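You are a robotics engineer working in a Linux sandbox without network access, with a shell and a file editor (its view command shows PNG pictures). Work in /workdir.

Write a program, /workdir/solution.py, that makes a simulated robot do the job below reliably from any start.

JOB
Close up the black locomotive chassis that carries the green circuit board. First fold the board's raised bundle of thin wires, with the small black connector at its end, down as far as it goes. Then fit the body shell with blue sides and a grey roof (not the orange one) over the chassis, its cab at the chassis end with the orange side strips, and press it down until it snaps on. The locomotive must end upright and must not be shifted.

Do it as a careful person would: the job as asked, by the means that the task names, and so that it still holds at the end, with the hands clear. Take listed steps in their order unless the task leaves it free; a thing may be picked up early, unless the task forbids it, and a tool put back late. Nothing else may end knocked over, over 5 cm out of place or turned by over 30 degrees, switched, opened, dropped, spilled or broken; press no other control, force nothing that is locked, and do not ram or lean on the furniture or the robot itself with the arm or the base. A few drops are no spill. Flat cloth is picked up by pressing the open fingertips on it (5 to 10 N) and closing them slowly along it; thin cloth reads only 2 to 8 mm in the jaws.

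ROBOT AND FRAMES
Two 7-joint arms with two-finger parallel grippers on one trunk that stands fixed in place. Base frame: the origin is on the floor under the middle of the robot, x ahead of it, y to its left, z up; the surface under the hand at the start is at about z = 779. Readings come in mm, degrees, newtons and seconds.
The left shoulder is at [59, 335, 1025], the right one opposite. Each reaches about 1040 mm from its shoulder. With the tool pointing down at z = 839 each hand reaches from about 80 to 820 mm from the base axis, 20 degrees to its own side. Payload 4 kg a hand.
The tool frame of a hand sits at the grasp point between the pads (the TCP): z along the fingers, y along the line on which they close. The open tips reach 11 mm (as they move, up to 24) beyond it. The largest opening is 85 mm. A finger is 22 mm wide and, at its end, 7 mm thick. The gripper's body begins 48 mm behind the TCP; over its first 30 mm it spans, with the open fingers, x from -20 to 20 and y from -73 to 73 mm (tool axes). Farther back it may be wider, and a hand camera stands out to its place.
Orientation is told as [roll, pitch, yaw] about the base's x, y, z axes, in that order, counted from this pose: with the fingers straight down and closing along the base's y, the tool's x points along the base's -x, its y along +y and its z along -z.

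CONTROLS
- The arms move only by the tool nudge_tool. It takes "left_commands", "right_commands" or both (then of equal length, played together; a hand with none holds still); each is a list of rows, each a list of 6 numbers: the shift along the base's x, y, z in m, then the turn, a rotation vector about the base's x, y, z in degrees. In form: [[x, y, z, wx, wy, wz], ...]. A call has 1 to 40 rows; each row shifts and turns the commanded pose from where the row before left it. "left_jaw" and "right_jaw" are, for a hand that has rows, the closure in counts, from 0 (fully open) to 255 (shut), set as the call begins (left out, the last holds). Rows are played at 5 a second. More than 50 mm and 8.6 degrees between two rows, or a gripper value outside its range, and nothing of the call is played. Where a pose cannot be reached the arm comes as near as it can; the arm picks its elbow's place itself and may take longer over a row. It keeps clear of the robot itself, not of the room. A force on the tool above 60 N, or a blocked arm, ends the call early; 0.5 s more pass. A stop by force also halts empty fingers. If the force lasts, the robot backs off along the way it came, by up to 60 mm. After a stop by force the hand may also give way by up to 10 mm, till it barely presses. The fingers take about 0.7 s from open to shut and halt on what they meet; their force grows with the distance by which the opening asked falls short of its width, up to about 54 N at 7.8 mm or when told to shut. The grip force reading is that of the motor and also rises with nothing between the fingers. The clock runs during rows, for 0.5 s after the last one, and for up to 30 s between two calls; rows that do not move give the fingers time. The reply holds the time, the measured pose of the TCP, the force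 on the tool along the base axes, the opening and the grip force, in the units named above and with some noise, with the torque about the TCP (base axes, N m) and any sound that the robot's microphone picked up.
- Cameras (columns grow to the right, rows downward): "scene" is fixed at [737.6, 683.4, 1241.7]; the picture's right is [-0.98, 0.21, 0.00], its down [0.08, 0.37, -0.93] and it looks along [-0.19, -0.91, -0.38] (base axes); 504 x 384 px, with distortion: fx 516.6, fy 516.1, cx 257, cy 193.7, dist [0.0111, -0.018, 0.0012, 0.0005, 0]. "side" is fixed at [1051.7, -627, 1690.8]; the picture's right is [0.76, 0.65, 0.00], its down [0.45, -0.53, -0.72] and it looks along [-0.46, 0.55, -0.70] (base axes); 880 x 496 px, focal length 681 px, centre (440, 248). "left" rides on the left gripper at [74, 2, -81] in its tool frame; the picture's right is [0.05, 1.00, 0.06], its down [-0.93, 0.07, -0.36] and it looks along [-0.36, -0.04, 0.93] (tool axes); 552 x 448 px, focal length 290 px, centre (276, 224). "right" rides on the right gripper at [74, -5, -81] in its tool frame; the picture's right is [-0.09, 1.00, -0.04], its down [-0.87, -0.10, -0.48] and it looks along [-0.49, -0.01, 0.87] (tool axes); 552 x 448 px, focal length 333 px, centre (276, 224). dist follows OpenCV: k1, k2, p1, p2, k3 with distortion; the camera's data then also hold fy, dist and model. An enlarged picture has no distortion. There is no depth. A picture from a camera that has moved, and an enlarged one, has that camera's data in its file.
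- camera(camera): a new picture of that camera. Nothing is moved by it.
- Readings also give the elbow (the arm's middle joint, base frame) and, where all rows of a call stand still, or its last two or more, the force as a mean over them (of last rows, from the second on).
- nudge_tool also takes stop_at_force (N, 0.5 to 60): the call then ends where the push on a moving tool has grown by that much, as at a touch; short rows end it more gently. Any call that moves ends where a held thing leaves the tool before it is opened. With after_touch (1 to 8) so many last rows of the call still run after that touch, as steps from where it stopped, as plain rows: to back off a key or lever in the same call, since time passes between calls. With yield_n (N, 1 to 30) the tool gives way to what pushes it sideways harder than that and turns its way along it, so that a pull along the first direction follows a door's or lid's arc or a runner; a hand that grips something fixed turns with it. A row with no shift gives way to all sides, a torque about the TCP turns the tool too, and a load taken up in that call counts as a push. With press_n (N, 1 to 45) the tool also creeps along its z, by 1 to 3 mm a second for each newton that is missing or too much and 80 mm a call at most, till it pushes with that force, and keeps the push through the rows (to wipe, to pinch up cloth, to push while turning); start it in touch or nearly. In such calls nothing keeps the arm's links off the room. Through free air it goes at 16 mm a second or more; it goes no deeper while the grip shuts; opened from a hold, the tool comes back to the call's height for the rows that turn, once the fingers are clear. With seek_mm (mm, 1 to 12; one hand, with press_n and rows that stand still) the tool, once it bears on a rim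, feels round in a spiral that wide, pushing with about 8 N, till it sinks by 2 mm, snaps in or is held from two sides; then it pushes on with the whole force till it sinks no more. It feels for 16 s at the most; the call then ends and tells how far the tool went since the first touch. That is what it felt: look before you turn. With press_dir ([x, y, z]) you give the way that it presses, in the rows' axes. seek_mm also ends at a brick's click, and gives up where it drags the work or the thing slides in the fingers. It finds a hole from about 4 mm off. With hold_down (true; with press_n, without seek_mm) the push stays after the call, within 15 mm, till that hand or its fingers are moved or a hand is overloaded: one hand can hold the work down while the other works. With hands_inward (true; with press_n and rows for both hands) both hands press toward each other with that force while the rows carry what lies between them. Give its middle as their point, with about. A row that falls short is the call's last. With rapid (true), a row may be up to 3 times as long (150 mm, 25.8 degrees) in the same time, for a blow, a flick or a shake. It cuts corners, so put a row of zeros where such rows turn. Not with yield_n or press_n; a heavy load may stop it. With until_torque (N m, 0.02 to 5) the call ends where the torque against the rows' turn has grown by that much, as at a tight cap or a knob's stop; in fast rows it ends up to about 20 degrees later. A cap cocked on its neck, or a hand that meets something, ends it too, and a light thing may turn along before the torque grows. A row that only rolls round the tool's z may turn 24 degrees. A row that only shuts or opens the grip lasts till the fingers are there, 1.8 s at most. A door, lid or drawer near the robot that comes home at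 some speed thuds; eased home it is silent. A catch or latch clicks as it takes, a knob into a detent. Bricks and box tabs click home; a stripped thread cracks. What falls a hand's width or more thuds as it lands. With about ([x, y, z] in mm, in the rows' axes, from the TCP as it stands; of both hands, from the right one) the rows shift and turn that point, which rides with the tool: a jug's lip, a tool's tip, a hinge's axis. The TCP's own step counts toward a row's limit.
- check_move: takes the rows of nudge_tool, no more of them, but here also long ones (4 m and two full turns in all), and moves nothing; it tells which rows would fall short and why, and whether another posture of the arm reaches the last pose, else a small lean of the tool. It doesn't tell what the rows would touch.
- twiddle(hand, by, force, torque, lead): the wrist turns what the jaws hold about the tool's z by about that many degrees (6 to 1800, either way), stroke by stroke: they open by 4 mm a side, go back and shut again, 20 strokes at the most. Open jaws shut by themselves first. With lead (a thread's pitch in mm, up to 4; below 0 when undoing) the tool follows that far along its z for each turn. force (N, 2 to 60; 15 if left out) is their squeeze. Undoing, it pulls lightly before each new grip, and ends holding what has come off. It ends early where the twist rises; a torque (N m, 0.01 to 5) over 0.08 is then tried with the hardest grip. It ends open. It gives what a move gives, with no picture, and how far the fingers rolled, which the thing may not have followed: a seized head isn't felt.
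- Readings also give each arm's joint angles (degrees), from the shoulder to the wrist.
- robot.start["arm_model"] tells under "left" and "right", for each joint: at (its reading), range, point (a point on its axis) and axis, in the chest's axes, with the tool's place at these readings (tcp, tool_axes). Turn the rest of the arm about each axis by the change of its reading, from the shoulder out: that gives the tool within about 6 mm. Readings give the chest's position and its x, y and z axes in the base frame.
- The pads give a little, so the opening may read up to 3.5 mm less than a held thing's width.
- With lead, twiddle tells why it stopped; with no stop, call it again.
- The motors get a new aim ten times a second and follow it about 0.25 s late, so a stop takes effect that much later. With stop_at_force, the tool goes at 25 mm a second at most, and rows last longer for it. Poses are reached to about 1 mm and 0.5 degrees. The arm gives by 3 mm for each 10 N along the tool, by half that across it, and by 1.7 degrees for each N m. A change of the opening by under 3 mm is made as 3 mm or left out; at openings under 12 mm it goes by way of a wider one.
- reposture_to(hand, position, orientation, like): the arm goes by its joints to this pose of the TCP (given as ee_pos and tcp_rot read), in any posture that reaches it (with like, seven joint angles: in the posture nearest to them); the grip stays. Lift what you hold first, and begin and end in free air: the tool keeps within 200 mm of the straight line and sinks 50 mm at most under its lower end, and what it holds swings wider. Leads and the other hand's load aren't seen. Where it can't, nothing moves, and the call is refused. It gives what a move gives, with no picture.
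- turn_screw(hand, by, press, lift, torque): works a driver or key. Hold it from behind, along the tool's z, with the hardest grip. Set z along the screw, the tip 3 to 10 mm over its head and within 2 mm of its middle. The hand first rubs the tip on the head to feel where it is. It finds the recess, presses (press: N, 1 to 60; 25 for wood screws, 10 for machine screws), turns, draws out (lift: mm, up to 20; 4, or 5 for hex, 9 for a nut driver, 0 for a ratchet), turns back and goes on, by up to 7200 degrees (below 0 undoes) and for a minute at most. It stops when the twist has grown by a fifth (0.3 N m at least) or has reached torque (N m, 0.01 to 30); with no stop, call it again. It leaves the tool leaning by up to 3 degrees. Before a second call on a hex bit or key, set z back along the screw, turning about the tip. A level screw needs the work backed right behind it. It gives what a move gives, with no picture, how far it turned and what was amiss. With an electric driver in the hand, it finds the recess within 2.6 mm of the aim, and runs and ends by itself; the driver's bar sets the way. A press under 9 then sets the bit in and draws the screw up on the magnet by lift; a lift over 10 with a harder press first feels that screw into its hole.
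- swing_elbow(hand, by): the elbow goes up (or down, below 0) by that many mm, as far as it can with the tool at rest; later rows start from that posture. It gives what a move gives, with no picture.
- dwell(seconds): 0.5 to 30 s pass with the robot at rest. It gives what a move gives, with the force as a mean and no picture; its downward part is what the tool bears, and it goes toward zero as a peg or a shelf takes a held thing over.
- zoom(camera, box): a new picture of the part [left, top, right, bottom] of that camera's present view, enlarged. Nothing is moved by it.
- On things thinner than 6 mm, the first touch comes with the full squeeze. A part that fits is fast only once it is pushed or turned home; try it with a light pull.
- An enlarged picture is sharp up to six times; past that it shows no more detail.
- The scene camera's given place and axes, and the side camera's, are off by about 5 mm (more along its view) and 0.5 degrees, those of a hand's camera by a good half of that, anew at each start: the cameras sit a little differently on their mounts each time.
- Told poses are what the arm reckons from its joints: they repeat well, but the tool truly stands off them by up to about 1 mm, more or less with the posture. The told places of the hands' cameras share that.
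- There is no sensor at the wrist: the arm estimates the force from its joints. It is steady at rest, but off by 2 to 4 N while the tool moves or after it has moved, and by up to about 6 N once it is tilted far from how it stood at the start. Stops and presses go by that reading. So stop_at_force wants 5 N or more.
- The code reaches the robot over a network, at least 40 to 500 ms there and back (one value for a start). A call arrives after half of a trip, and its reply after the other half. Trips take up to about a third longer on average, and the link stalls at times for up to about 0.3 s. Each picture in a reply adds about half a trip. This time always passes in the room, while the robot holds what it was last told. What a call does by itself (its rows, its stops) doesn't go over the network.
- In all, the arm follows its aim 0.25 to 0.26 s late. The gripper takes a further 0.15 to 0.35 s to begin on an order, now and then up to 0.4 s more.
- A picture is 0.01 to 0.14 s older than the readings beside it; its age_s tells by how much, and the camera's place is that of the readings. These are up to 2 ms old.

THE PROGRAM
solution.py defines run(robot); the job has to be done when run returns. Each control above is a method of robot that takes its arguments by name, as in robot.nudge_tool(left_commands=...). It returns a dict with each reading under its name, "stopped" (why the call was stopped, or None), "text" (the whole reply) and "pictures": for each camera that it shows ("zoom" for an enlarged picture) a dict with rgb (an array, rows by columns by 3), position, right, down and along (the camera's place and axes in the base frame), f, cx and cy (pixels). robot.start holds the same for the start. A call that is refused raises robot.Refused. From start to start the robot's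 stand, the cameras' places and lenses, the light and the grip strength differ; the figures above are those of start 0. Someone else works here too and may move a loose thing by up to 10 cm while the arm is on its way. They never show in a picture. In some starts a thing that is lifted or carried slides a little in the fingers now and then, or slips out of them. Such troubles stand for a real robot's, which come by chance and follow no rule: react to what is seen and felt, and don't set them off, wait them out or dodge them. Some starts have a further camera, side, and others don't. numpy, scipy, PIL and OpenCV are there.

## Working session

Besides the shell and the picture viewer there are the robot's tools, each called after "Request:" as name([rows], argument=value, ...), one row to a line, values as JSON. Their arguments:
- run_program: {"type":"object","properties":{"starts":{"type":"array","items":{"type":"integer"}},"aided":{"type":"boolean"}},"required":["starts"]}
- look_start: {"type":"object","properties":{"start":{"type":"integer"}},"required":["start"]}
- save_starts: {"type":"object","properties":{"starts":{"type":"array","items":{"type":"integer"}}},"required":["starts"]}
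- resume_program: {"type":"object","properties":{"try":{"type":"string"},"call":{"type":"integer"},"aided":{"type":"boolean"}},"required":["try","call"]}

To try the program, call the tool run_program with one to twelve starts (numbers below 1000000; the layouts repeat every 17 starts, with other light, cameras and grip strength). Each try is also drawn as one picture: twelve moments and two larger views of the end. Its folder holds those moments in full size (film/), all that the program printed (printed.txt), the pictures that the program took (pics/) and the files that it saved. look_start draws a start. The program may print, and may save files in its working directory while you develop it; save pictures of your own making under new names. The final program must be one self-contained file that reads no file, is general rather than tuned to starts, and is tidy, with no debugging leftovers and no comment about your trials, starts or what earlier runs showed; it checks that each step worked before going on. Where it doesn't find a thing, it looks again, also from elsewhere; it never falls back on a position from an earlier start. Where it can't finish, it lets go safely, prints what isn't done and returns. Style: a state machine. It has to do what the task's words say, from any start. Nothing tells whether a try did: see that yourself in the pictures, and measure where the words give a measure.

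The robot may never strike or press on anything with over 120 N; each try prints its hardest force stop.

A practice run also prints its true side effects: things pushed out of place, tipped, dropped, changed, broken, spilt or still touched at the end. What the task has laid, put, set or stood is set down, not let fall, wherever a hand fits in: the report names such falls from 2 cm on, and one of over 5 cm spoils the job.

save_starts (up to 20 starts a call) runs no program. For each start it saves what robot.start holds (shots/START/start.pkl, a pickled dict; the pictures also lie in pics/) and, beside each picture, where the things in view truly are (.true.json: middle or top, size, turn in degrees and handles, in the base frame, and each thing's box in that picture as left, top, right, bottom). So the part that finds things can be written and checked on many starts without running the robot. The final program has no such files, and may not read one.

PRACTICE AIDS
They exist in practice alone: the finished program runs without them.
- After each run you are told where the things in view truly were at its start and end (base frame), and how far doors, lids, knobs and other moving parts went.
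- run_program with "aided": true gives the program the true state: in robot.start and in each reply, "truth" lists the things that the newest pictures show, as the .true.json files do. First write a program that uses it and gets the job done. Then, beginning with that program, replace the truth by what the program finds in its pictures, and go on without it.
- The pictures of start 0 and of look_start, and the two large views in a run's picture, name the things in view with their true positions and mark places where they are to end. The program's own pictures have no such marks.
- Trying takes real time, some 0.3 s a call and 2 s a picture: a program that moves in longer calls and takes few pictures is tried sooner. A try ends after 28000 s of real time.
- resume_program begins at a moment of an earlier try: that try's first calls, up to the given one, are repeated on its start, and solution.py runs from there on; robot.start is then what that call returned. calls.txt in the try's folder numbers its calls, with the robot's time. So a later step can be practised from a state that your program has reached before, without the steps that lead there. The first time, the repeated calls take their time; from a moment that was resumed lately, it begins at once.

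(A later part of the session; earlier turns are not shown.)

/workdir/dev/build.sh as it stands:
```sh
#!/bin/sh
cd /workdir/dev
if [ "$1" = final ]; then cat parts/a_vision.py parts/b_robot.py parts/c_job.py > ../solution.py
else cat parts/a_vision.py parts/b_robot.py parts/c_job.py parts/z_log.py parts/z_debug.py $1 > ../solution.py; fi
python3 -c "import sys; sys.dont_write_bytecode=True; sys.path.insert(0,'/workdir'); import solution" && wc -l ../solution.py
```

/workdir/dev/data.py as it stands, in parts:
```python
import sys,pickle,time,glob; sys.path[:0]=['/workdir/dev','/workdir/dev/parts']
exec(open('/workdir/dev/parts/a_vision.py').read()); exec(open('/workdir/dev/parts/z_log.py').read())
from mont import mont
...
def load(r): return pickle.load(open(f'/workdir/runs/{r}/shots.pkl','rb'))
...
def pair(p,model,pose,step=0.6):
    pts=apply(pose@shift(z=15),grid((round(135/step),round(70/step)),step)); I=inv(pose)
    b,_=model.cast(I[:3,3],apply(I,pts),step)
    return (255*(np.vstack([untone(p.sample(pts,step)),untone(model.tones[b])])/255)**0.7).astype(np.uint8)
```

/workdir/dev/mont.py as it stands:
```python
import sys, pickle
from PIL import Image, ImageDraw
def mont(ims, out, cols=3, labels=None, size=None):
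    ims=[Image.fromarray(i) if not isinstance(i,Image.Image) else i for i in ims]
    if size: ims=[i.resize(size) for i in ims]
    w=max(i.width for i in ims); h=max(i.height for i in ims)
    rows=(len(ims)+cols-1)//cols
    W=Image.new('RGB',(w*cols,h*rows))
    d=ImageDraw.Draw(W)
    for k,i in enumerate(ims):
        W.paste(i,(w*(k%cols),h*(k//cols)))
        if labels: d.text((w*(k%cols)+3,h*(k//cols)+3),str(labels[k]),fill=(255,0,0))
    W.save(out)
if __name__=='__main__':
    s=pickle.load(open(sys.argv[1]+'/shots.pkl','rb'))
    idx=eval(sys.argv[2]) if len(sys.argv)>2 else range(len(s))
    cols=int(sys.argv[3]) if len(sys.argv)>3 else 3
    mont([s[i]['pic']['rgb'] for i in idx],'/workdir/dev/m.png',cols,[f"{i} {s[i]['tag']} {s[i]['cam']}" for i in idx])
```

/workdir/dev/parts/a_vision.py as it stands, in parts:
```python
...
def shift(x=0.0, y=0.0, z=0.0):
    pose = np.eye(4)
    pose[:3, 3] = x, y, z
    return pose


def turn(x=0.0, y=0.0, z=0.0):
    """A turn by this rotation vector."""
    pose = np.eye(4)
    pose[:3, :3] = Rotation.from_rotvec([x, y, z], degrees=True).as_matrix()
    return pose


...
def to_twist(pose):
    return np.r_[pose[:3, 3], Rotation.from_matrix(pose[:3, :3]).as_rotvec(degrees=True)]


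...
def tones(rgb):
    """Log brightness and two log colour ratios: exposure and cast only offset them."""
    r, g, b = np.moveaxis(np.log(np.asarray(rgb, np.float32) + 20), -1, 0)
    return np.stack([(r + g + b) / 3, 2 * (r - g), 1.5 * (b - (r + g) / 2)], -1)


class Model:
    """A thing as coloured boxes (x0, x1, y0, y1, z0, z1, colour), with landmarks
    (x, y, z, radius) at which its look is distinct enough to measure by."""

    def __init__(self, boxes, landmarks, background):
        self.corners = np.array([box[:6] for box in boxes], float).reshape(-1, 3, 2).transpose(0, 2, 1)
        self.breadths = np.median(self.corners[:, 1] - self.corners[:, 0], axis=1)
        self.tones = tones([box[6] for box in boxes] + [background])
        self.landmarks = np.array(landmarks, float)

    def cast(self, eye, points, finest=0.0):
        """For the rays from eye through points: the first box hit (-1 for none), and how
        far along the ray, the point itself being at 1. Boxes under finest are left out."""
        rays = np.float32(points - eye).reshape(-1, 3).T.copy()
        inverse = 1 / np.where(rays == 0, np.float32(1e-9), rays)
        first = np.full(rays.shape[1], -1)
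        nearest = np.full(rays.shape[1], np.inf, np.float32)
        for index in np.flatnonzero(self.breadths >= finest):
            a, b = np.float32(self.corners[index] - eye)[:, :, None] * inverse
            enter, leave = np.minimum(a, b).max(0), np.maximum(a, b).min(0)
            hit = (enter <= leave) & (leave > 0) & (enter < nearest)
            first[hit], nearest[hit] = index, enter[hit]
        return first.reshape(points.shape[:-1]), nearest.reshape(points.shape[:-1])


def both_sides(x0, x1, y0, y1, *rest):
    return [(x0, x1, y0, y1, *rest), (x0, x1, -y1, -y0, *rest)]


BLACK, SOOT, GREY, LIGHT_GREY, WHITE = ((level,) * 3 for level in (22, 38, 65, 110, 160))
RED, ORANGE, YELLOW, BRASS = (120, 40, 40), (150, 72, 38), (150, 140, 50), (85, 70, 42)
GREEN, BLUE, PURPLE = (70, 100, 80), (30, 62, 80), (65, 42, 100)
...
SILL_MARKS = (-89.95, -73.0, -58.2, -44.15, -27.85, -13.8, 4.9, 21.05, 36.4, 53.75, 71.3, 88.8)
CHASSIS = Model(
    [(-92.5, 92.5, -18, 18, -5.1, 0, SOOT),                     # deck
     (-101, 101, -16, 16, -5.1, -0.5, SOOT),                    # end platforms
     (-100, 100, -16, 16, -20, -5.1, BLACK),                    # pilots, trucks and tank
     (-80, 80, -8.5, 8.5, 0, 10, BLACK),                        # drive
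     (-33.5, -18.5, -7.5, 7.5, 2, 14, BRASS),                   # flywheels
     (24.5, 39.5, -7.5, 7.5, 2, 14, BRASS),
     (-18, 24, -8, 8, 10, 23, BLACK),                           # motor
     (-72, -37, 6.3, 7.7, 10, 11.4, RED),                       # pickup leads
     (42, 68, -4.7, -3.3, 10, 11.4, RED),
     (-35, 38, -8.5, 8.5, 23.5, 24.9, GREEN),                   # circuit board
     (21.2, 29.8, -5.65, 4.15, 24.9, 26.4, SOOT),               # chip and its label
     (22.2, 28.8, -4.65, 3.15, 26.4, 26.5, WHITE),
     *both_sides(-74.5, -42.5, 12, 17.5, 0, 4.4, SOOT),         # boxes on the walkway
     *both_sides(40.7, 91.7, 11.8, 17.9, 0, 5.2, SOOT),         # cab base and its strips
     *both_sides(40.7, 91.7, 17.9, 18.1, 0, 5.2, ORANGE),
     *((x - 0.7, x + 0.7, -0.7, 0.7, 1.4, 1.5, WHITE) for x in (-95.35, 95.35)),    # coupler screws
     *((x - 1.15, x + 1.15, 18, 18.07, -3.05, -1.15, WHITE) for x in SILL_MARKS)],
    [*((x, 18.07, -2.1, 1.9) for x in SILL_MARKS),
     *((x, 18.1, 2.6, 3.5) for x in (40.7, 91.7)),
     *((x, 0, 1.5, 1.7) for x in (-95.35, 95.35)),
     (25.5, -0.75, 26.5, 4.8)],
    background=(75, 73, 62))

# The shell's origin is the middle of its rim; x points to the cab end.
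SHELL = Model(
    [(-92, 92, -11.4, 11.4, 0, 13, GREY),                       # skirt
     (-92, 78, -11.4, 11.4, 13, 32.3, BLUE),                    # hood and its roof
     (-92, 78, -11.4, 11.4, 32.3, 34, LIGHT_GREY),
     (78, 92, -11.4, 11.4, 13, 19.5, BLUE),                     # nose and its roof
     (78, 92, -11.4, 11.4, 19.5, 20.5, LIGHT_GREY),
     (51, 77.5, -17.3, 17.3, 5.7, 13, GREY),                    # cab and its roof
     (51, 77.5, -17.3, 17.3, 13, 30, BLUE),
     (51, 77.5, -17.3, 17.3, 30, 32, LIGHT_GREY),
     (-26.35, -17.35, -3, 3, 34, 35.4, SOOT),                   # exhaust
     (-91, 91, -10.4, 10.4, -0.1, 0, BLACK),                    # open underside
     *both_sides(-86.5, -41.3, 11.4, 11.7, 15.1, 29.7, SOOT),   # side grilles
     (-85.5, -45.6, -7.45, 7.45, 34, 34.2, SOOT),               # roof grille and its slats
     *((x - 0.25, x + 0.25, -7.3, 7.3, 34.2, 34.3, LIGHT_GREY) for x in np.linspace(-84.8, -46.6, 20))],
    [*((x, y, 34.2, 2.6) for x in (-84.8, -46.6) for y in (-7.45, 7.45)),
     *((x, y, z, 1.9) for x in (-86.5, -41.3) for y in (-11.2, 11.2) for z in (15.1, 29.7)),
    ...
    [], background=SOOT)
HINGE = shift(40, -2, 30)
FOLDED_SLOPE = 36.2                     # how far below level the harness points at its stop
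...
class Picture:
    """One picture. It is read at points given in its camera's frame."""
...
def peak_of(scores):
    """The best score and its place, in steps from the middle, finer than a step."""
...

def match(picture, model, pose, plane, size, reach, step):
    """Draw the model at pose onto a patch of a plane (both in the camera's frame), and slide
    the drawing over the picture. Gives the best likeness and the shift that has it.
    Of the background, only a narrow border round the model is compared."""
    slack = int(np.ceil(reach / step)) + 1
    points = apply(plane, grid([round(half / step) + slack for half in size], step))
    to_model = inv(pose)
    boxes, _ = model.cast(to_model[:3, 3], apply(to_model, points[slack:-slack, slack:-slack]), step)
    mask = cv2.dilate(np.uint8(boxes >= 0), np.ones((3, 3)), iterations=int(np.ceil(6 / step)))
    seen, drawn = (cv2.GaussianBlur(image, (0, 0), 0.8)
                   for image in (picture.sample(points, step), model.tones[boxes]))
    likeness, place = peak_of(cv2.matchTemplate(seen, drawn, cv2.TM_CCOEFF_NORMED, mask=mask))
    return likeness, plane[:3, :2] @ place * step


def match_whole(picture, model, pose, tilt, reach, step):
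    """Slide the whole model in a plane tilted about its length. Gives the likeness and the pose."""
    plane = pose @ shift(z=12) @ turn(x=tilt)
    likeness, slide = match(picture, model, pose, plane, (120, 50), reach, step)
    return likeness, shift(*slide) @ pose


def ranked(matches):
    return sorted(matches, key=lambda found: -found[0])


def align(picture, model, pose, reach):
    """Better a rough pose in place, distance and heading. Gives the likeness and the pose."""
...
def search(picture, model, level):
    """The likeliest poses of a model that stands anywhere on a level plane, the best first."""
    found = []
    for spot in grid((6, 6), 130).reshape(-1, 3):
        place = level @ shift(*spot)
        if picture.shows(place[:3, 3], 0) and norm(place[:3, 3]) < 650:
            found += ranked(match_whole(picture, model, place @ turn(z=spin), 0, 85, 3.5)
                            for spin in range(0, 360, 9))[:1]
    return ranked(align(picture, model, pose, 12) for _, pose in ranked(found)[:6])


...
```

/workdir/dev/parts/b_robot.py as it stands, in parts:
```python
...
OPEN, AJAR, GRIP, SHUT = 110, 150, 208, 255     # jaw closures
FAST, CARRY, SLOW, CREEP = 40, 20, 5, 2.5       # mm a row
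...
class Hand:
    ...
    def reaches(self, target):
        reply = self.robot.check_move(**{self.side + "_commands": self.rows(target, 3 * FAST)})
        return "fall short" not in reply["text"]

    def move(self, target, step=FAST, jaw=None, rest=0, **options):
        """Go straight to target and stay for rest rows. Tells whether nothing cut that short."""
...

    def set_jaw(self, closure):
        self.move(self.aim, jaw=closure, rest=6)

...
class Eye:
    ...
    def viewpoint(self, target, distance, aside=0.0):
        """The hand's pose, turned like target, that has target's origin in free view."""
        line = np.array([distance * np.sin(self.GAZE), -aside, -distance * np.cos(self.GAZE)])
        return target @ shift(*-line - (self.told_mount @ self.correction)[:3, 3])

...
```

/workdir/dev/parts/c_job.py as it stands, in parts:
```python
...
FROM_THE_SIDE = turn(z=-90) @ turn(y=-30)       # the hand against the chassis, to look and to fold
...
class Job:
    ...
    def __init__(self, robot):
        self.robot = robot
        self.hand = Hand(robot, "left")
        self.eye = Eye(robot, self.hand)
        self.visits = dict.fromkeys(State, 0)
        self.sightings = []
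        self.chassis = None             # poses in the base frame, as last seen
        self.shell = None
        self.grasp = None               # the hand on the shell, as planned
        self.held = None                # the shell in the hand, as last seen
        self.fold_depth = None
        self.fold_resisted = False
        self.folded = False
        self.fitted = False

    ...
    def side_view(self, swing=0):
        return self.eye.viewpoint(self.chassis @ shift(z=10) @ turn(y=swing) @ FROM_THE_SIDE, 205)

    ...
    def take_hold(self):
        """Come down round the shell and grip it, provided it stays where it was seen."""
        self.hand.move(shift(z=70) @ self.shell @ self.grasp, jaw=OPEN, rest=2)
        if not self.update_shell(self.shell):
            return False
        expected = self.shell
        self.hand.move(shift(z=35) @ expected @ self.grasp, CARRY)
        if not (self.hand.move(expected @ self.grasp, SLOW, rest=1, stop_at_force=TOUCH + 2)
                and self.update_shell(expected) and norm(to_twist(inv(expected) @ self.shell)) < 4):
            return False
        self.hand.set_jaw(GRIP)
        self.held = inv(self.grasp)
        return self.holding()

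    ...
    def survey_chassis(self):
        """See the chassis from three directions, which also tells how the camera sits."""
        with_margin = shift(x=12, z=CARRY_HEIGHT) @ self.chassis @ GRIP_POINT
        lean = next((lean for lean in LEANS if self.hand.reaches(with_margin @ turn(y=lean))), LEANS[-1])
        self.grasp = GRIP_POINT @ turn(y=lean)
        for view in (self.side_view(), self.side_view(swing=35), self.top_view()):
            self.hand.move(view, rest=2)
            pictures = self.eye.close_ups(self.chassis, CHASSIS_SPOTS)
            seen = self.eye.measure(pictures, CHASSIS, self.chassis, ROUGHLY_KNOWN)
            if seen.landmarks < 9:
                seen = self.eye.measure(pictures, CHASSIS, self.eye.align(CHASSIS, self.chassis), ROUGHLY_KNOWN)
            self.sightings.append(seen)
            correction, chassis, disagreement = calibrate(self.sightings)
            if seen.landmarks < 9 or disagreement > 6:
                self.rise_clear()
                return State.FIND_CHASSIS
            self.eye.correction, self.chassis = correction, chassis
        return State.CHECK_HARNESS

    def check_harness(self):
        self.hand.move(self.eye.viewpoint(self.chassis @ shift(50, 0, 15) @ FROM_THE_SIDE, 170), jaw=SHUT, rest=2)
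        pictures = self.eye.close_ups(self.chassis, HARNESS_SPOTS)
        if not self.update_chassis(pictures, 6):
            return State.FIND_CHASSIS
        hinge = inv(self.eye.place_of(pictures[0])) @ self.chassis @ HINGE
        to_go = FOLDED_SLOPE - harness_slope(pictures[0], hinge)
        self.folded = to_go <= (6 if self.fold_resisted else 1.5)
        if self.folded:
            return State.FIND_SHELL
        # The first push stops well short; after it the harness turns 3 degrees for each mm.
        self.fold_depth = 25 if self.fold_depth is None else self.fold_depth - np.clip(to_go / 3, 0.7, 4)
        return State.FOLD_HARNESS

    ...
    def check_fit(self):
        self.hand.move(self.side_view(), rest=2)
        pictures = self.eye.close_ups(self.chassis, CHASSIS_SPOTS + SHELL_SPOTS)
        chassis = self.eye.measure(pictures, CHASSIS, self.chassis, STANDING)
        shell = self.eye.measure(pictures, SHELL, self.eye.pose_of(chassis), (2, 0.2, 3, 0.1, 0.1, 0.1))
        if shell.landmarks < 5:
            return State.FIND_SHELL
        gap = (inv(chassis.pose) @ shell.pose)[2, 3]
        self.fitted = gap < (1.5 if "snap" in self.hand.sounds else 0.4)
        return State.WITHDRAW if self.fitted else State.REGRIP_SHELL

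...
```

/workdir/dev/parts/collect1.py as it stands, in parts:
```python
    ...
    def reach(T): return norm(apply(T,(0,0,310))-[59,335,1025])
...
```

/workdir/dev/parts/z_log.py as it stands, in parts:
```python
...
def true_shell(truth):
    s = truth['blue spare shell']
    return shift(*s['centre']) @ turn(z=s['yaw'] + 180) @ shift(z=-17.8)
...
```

View /workdir/dev/v.png

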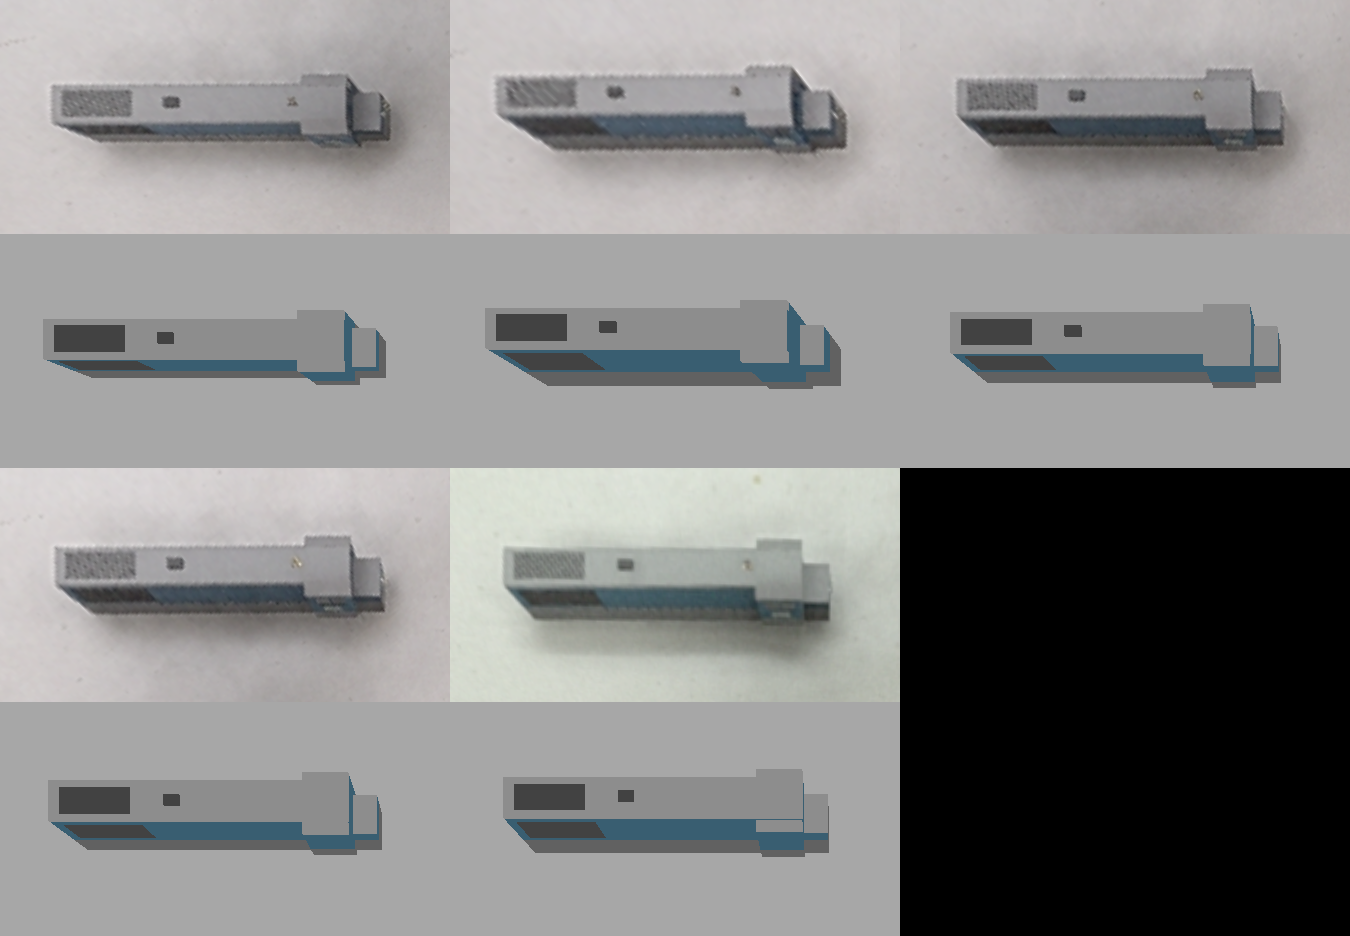

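```bash
cd /workdir/dev && python3 - <<'E'
p='parts/a_vision.py'; s=open(p).read()
s=s.replace('''def match(picture, model, pose, plane, size, reach, step):
    """Draw the model at pose onto a patch of a plane (both in the camera's frame), and slide
    the drawing over the picture. Gives the best likeness and the shift that has it.
    Of the background, only a narrow border round the model is compared."""''','''def match(picture, model, pose, plane, size, reach, step, faint=0.0):
    """Draw the model at pose onto a patch of a plane (both in the camera's frame), and slide
    the drawing over the picture. Gives the best likeness and the shift that has it.
    Of the background, only a narrow border round the model is compared.
    Where the picture has no more contrast than faint, the likeness stays low."""''')
s=s.replace('''    likeness, place = peak_of(cv2.matchTemplate(''','''    if faint:
        chequer = (-1.0) ** np.indices(seen.shape[:2]).sum(0)
        seen, drawn = np.dstack([seen, np.float32(faint * chequer)]), np.dstack([drawn, 0 * drawn[..., 0]])
    likeness, place = peak_of(cv2.matchTemplate(''')
s=s.replace("plane, (120, 50), reach, step)","plane, (120, 50), reach, step, faint=0.1)")
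s=s.replace('''    return ranked(align(picture, model, pose, 12) for _, pose in ranked(found)[:6])''','''    return ranked(ranked(align(picture, model, pose @ turn(z=spin), 20) for spin in (0, 180))[0]
                  for _, pose in ranked(found)[:5])''')
open(p,'w').write(s)
E
cat > t9.py <<'E'
exec(open('data.py').read())
for run in ('012_start6','012_start4','011_start7'):
  s=load(run)
  xs=[x for x in s if x['cam']=='left' and x['tag'] in('FIND_SHELL','FIND_CHASSIS')][:5]
  for x in xs:
    sh=x['tag']=='FIND_SHELL'
    p=Picture(x['pic']); T=(true_shell if sh else true_chassis)(x['truth']); level=inv(p.camera)@shift(*p.camera[:2,3],T[2,3])
    t=time.process_time(); o=search(p,SHELL if sh else CHASSIS,level)
    print(x['tag'],'%.1fs'%(time.process_time()-t),' '.join('%.2f%s'%(l,to_twist(inv(T)@p.camera@q)[[0,1,2,5]].round().astype(int).tolist()) for l,q in o))
E
python3 t9.py
```

```text
FIND_CHASSIS 14.8s 0.62[2, -1, -1, 0] 0.61[3, 0, 1, 1] 0.61[3, 1, 2, 1] 0.39[-20, 218, -11, -167] 0.37[339, 6, -17, -10]
FIND_SHELL 15.2s 0.61[0, -3, -7, 0] 0.55[142, 66, 22, 48] 0.37[-116, -4, 11, -174] 0.36[60, -54, -5, -114] 0.34[152, 21, -13, 20]
FIND_SHELL 14.3s 0.75[-3, -6, -9, 0] 0.74[-2, -6, -8, -1] 0.66[18, 11, 16, 0] 0.46[194, 232, 12, 10] 0.39[241, 207, -20, 92]
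FIND_SHELL 14.0s 0.67[0, -4, -6, 0] 0.67[1, -3, -5, 0] 0.67[1, -4, -6, 0] 0.39[79, 84, 3, 93] 0.29[118, 244, -8, 2]
FIND_SHELL 14.1s 0.67[0, -4, -5, 0] 0.67[0, -5, -7, -1] 0.43[-11, 66, 11, 43] 0.35[77, 83, 3, 96] 0.30[124, 250, -12, 1]
FIND_CHASSIS 14.9s 0.55[2, 3, 3, -1] 0.34[31, -89, 16, 5] 0.33[236, 2, 8, 166] 0.33[31, -91, 13, 5] 0.32[215, 4, 4, 176]
FIND_SHELL 14.9s 0.70[0, 1, -1, 0] 0.70[0, 0, -2, 0] 0.51[94, 103, 20, 81] 0.47[78, 107, 21, 93] 0.42[-23, 77, 13, 49]Traceback (most recent call last):
  File "/workdir/dev/t9.py", line 3, in <module>
    s=load(run)
  File "<string>", line 5, in load
FileNotFoundError: [Errno 2] No such file or directory: '/workdir/runs/011_start7/shots.pkl'
```

```bash
cd /workdir/dev && cat > t10.py <<'E'
exec(open('data.py').read())
s=load('012_start6')
x=[x for x in s if x['cam']=='left' and x['tag'] in('FIND_SHELL',)][0]
p=Picture(x['pic']); T=true_shell(x['truth']); level=inv(p.camera)@shift(*p.camera[:2,3],T[2,3])
import cProfile,pstats
pr=cProfile.Profile(); pr.enable(); o=search(p,SHELL,level); pr.disable(); pstats.Stats(pr).sort_stats('tottime').print_stats(8)
mont([pair(p,SHELL,q) for l,q in o[:2]],'v.png',2)
E
python3 t10.py | tail -16
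```

```text
         318274 function calls (318184 primitive calls) in 15.028 seconds

   Ordered by: internal time
   List reduced from 108 to 8 due to restriction <8>

   ncalls  tottime  percall  cumtime  percall filename:lineno(function)
     1160   12.172    0.010   12.172    0.010 {matchTemplate}
     1160    0.597    0.001    0.761    0.001 <string>:71(cast)
     1160    0.331    0.000   14.897    0.013 <string>:197(match)
     1160    0.245    0.000    0.245    0.000 {remap}
     1304    0.237    0.000    0.237    0.000 <string>:172(project)
     2320    0.224    0.000    0.225    0.000 <string>:39(apply)
     1160    0.135    0.000    0.185    0.000 <string>:188(peak_of)
```

View /workdir/dev/v.png

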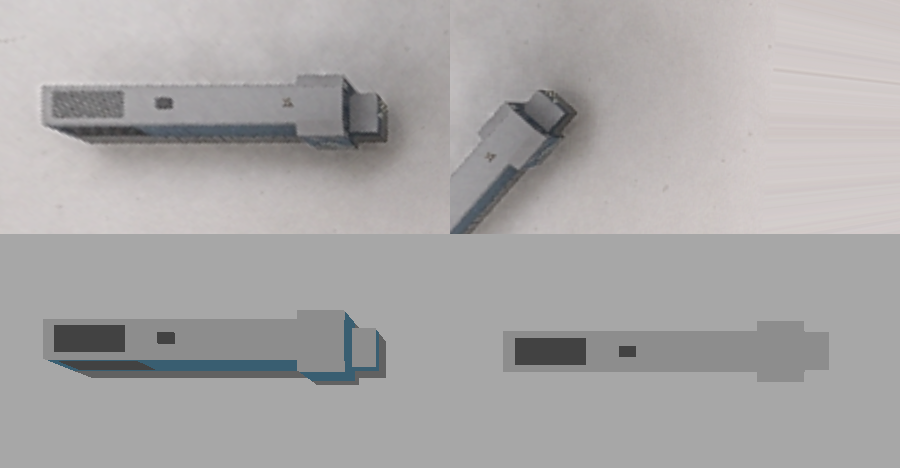

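```bash
cd /workdir/dev && python3 - <<'E'
p='parts/a_vision.py'; s=open(p).read()
s=s.replace(", faint=0.0):","):").replace('''is compared.
    Where the picture has no more contrast than faint, the likeness stays low."""''','is compared."""')
s=s.replace('''    if faint:
        chequer = (-1.0) ** np.indices(seen.shape[:2]).sum(0)
        seen, drawn = np.dstack([seen, np.float32(faint * chequer)]), np.dstack([drawn, 0 * drawn[..., 0]])
''','').replace(", faint=0.1)",")")
a=s.index('class Model:'); b=s.index('        rays = np.float32(points - eye)')
s=s[:a]+'''class Model:
    """A thing as coloured boxes (x0, x1, y0, y1, z0, z1, colour). Details are boxes drawn only
    in close-ups; landmarks (x, y, z, radius) are places distinct enough to measure by."""

    def __init__(self, boxes, background, details=(), landmarks=()):
        self.plain_count = len(boxes)
        boxes = [*boxes, *details]
        self.corners = np.array([box[:6] for box in boxes], float).reshape(-1, 3, 2).transpose(0, 2, 1)
        self.tones = tones([box[6] for box in boxes] + [background])
        self.landmarks = np.array(landmarks, float)

    def cast(self, eye, points, detailed=True):
        """For the rays from eye through points: the first box hit (-1 for none), and how
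        far along the ray, the point itself being at 1."""
'''+s[b:]
s=s.replace('''        for index in np.flatnonzero(self.breadths >= finest):
            a, b = np.float32(self.corners[index] - eye)[:, :, None] * inverse''','''        for index, corners in enumerate(self.corners if detailed else self.corners[:self.plain_count]):
            a, b = np.float32(corners - eye)[:, :, None] * inverse''')
s=s.replace("slack:-slack]), step)","slack:-slack]), step < 1)")
a=s.index('CHASSIS = Model('); b=s.index('HINGE = shift')
s=s[:a]+'''CHASSIS = Model(
    [(-92.5, 92.5, -18, 18, -5.1, 0, SOOT),                     # deck
     (-101, 101, -16, 16, -5.1, -0.5, SOOT),                    # end platforms
     (-100, 100, -16, 16, -20, -5.1, BLACK),                    # pilots, trucks and tank
     (-80, 80, -8.5, 8.5, 0, 10, BLACK),                        # drive
     (-33.5, -18.5, -7.5, 7.5, 2, 14, BRASS),                   # flywheels
     (24.5, 39.5, -7.5, 7.5, 2, 14, BRASS),
     (-18, 24, -8, 8, 10, 23, BLACK),                           # motor
     (-35, 38, -8.5, 8.5, 23.5, 24.9, GREEN),                   # circuit board
     (21.2, 29.8, -5.65, 4.15, 24.9, 26.4, SOOT),               # chip and its label
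     (22.2, 28.8, -4.65, 3.15, 26.4, 26.5, WHITE),
     *both_sides(-74.5, -42.5, 12, 17.5, 0, 4.4, SOOT),         # boxes on the walkway
     *both_sides(40.7, 91.7, 11.8, 17.9, 0, 5.2, SOOT),         # cab base and its strips
     *both_sides(40.7, 91.7, 17.9, 18.1, 0, 5.2, ORANGE)],
    background=(75, 73, 62),
    details=[(-72, -37, 6.3, 7.7, 10, 11.4, RED),               # pickup leads
             (42, 68, -4.7, -3.3, 10, 11.4, RED),
             *((x - 0.7, x + 0.7, -0.7, 0.7, 1.4, 1.5, WHITE) for x in COUPLER_SCREWS),
             *((x - 1.15, x + 1.15, 18, 18.07, -3.05, -1.15, WHITE) for x in SILL_MARKS)],
    landmarks=[*((x, 18.07, -2.1, 1.9) for x in SILL_MARKS),
               *((x, 18.1, 2.6, 3.5) for x in (40.7, 91.7)),
               *((x, 0, 1.5, 1.7) for x in COUPLER_SCREWS),
               (25.5, -0.75, 26.5, 4.8)])

# The shell's origin is the middle of its rim; x points to the cab end.
GRILLE_SLATS = np.linspace(-84.8, -46.6, 20)
SHELL = Model(
    [(-92, 92, -11.4, 11.4, 0, 13, GREY),                       # skirt
     (-92, 78, -11.4, 11.4, 13, 32.3, BLUE),                    # hood and its roof
     (-92, 78, -11.4, 11.4, 32.3, 34, LIGHT_GREY),
     (78, 92, -11.4, 11.4, 13, 19.5, BLUE),                     # nose and its roof
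     (78, 92, -11.4, 11.4, 19.5, 20.5, LIGHT_GREY),
     (51, 77.5, -17.3, 17.3, 5.7, 13, GREY),                    # cab and its roof
     (51, 77.5, -17.3, 17.3, 13, 30, BLUE),
     (51, 77.5, -17.3, 17.3, 30, 32, LIGHT_GREY),
     (-26.35, -17.35, -3, 3, 34, 35.4, SOOT),                   # exhaust
     (-91, 91, -10.4, 10.4, -0.1, 0, BLACK),                    # open underside
     *both_sides(-86.5, -41.3, 11.4, 11.7, 15.1, 29.7, SOOT),   # side grilles
     (-85.5, -45.6, -7.45, 7.45, 34, 34.1, GREY)],              # roof grille
    background=(140, 140, 140),
    details=[(-85.5, -45.6, -7.45, 7.45, 34.1, 34.2, SOOT),
             *((x - 0.25, x + 0.25, -7.3, 7.3, 34.2, 34.3, LIGHT_GREY) for x in GRILLE_SLATS)],
    landmarks=[*((x, y, 34.2, 2.6) for x in (-84.8, -46.6) for y in (-7.45, 7.45)),
               *((x, y, z, 1.9) for x in (-86.5, -41.3) for y in (-11.2, 11.2) for z in (15.1, 29.7)),
               (-21.85, 0, 35.4, 6.5)])

# The harness as seen from the side. Its origin is its hinge; x points to the connector.
HARNESS = Model(
    [(6, 19, -0.1, 0.1, -1.3, 0, PURPLE),
     (8, 20, -0.1, 0.2, -2.8, -1.6, YELLOW),
     (19, 30, -0.1, 0.1, -3.3, 4.5, BLACK),
     (26.4, 28, 0, 0.2, -1.2, 0.4, LIGHT_GREY)],
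    background=SOOT)
'''+s[b:]
s=s.replace("CHASSIS = Model(","COUPLER_SCREWS = (-95.35, 95.35)\nCHASSIS = Model(",1)
open(p,'w').write(s)
E
sed -i "s/,'011_start7')/)/" t9.py; sed -i 's/apply(I,pts),step)/apply(I,pts),step<0.5)/' data.py; python3 t9.py
```

```text
FIND_CHASSIS 10.8s 0.61[2, -1, -1, -1] 0.61[2, 0, -1, -1] 0.61[2, 0, -1, -1] 0.46[-9, 225, 8, -167] 0.45[-21, 219, -9, 16]
FIND_SHELL 10.9s 0.65[-1, -4, -8, 0] 0.57[16, 5, 18, 0] 0.34[-115, -6, 6, -174] 0.26[153, 22, -6, 20] 0.13[307, -6, 8, 104]
FIND_SHELL 11.1s 0.78[-3, -6, -9, -1] 0.78[-3, -6, -9, -1] 0.69[18, 10, 15, 0] 0.42[211, 204, -21, 8] 0.37[242, 208, -10, 93]
FIND_SHELL 11.0s 0.72[1, -4, -6, 0] 0.72[0, -4, -6, 0] 0.72[0, -5, -7, 0] 0.28[79, 90, 16, 94] 0.19[83, 91, -24, 19]
FIND_SHELL 10.8s 0.71[0, -5, -7, 0] 0.71[0, -5, -8, 0] 0.71[0, -5, -7, 0] 0.25[77, 82, 4, 95] 0.18[99, 85, -21, 17]
FIND_CHASSIS 10.7s 0.55[2, 3, 0, -1] 0.35[231, 3, 8, -14] 0.34[29, -90, 17, -173] 0.33[213, 7, 10, -3] 0.33[31, -91, 13, 6]
FIND_SHELL 10.0s 0.75[0, 0, -3, 0] 0.75[0, 0, -2, 0] 0.75[0, 0, -2, 0] 0.33[-21, 78, 17, 49] 0.23[71, 175, 15, 137]
```

```bash
cd /workdir/dev && python3 - <<'E'
p='parts/b_robot.py'; s=open(p).read()
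s=s.replace('''    def set_jaw(self, closure):''','''    def travel(self, target, step=FAST, jaw=None):
        """Go to target and come to rest; nearer the trunk where the straight way is out of reach."""
        if not self.reaches(target):
            for waypoint in (self.aim, target):
                self.move(shift(x=-100) @ waypoint, step)
        return self.move(target, step, jaw, rest=2)

    def set_jaw(self, closure):''')
open(p,'w').write(s)
p='parts/c_job.py'; s=open(p).read()
s=s.replace("self.hand.move(view, rest=2)","self.hand.travel(view)")
s=s.replace("self.hand.move(shift(z=70) @ self.shell @ self.grasp, jaw=OPEN, rest=2)","self.hand.travel(shift(z=70) @ self.shell @ self.grasp, jaw=OPEN)")
s=s.replace("self.hand.move(self.eye.viewpoint(self.chassis @ shift(50, 0, 15) @ FROM_THE_SIDE, 170), jaw=SHUT, rest=2)","self.hand.travel(self.eye.viewpoint(self.chassis @ shift(50, 0, 15) @ FROM_THE_SIDE, 170), jaw=SHUT)")
s=s.replace("self.hand.move(self.side_view(), rest=2)","self.hand.travel(self.side_view())")
s=s.replace("else 1.5)\n        if self.folded","else 2)\n        if self.folded")
s=s.replace("        self.fold_depth = None\n","        self.free_force = None          # the reading with the shell not yet pressed\n        self.fold_depth = None\n")
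open(p,'w').write(s)
E
./build.sh; python3 - <<'E'
import json,glob
for k in range(37):
    t={}
    for f in glob.glob(f'/workdir/shots/{k}/pics/*.true.json')+glob.glob(f'/workdir/shots/{k}/*.true.json'):
        d=json.load(open(f)); d=d if isinstance(d,list) else d['things']
        for x in d: t[x['name']]=x
    s=t.get('blue spare shell'); c=t.get('locomotive chassis')
    print(k,k%17,s and (s['centre'],s['yaw'],s.get('tilt')),c and (c['centre'],c['yaw']))
E
```

```text
877 ../solution.py
0 0 ([574.0, -80.0, 797.0], -83.0, 0) ([749.0, 14.0, 819.0], -72.0)
1 1 ([453.0, -21.0, 792.0], -96.0, 0) ([650.0, 38.0, 814.0], -80.0)
2 2 ([462.0, -35.0, 799.0], -80.0, 0) ([645.0, 38.0, 821.0], -75.0)
3 3 ([474.0, -39.0, 800.0], -96.0, 0) ([669.0, 17.0, 822.0], -79.0)
4 4 ([463.0, 10.0, 799.0], -88.0, 0) ([652.0, 98.0, 821.0], -71.0)
5 5 ([549.0, -44.0, 796.0], -75.0, 0) ([756.0, 17.0, 818.0], -79.0)
6 6 ([626.0, -77.0, 798.0], -56.0, 0) ([821.0, 17.0, 820.0], -71.0)
7 7 ([424.0, -44.0, 804.0], -85.0, 0) ([614.0, 32.0, 826.0], -77.0)
8 8 ([599.0, -74.0, 802.0], -71.0, 0) ([796.0, -9.0, 824.0], -78.0)
9 9 None ([613.0, 57.0, 819.0], -77.0)
10 10 ([461.0, -16.0, 792.0], -61.0, 0) ([658.0, 75.0, 814.0], -74.0)
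11 11 ([495.0, -19.0, 788.0], -81.0, 0) ([676.0, 85.0, 810.0], -71.0)
12 12 ([479.0, 83.0, 791.0], -66.0, 0) ([656.0, 171.0, 813.0], -70.0)
13 13 ([488.0, 39.0, 789.0], -50.0, 0) ([663.0, 141.0, 811.0], -70.0)
14 14 ([525.0, -70.0, 802.0], -66.0, 0) ([726.0, -25.0, 824.0], -83.0)
15 15 ([455.0, -12.0, 789.0], -72.0, 0) ([641.0, 74.0, 811.0], -74.0)
16 16 ([444.0, -18.0, 803.0], -74.0, 0) ([638.0, 79.0, 825.0], -74.0)
17 0 ([574.0, -80.0, 797.0], -83.0, 0) ([749.0, 14.0, 819.0], -72.0)
18 1 ([453.0, -21.0, 792.0], -96.0, 0) ([650.0, 38.0, 814.0], -80.0)
19 2 ([462.0, -35.0, 799.0], -80.0, 0) ([645.0, 38.0, 821.0], -75.0)
20 3 ([474.0, -39.0, 800.0], -96.0, 0) ([669.0, 17.0, 822.0], -79.0)
21 4 ([463.0, 10.0, 799.0], -88.0, 0) ([652.0, 98.0, 821.0], -71.0)
22 5 ([549.0, -44.0, 796.0], -75.0, 0) ([756.0, 17.0, 818.0], -79.0)
23 6 ([626.0, -77.0, 798.0], -56.0, 0) ([821.0, 17.0, 820.0], -71.0)
24 7 ([424.0, -44.0, 804.0], -85.0, 0) ([614.0, 32.0, 826.0], -77.0)
25 8 ([599.0, -74.0, 802.0], -71.0, 0) ([796.0, -9.0, 824.0], -78.0)
26 9 ([431.0, -21.0, 796.0], -64.0, 0) ([613.0, 57.0, 819.0], -77.0)
27 10 ([461.0, -17.0, 792.0], -61.0, 0) ([658.0, 75.0, 814.0], -74.0)
28 11 ([495.0, -19.0, 788.0], -81.0, 0) ([676.0, 85.0, 810.0], -71.0)
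29 12 ([479.0, 83.0, 791.0], -66.0, 0) ([656.0, 171.0, 813.0], -70.0)
30 13 ([488.0, 39.0, 789.0], -50.0, 0) ([663.0, 141.0, 811.0], -70.0)
31 14 ([525.0, -70.0, 802.0], -66.0, 0) ([726.0, -25.0, 824.0], -83.0)
32 15 ([455.0, -12.0, 789.0], -72.0, 0) ([641.0, 74.0, 811.0], -74.0)
33 16 None ([638.0, 79.0, 825.0], -74.0)
34 0 ([574.0, -80.0, 797.0], -83.0, 0) ([749.0, 14.0, 819.0], -72.0)
35 1 ([453.0, -21.0, 792.0], -96.0, 0) ([650.0, 38.0, 814.0], -80.0)
36 2 None ([645.0, 38.0, 821.0], -75.0)
```

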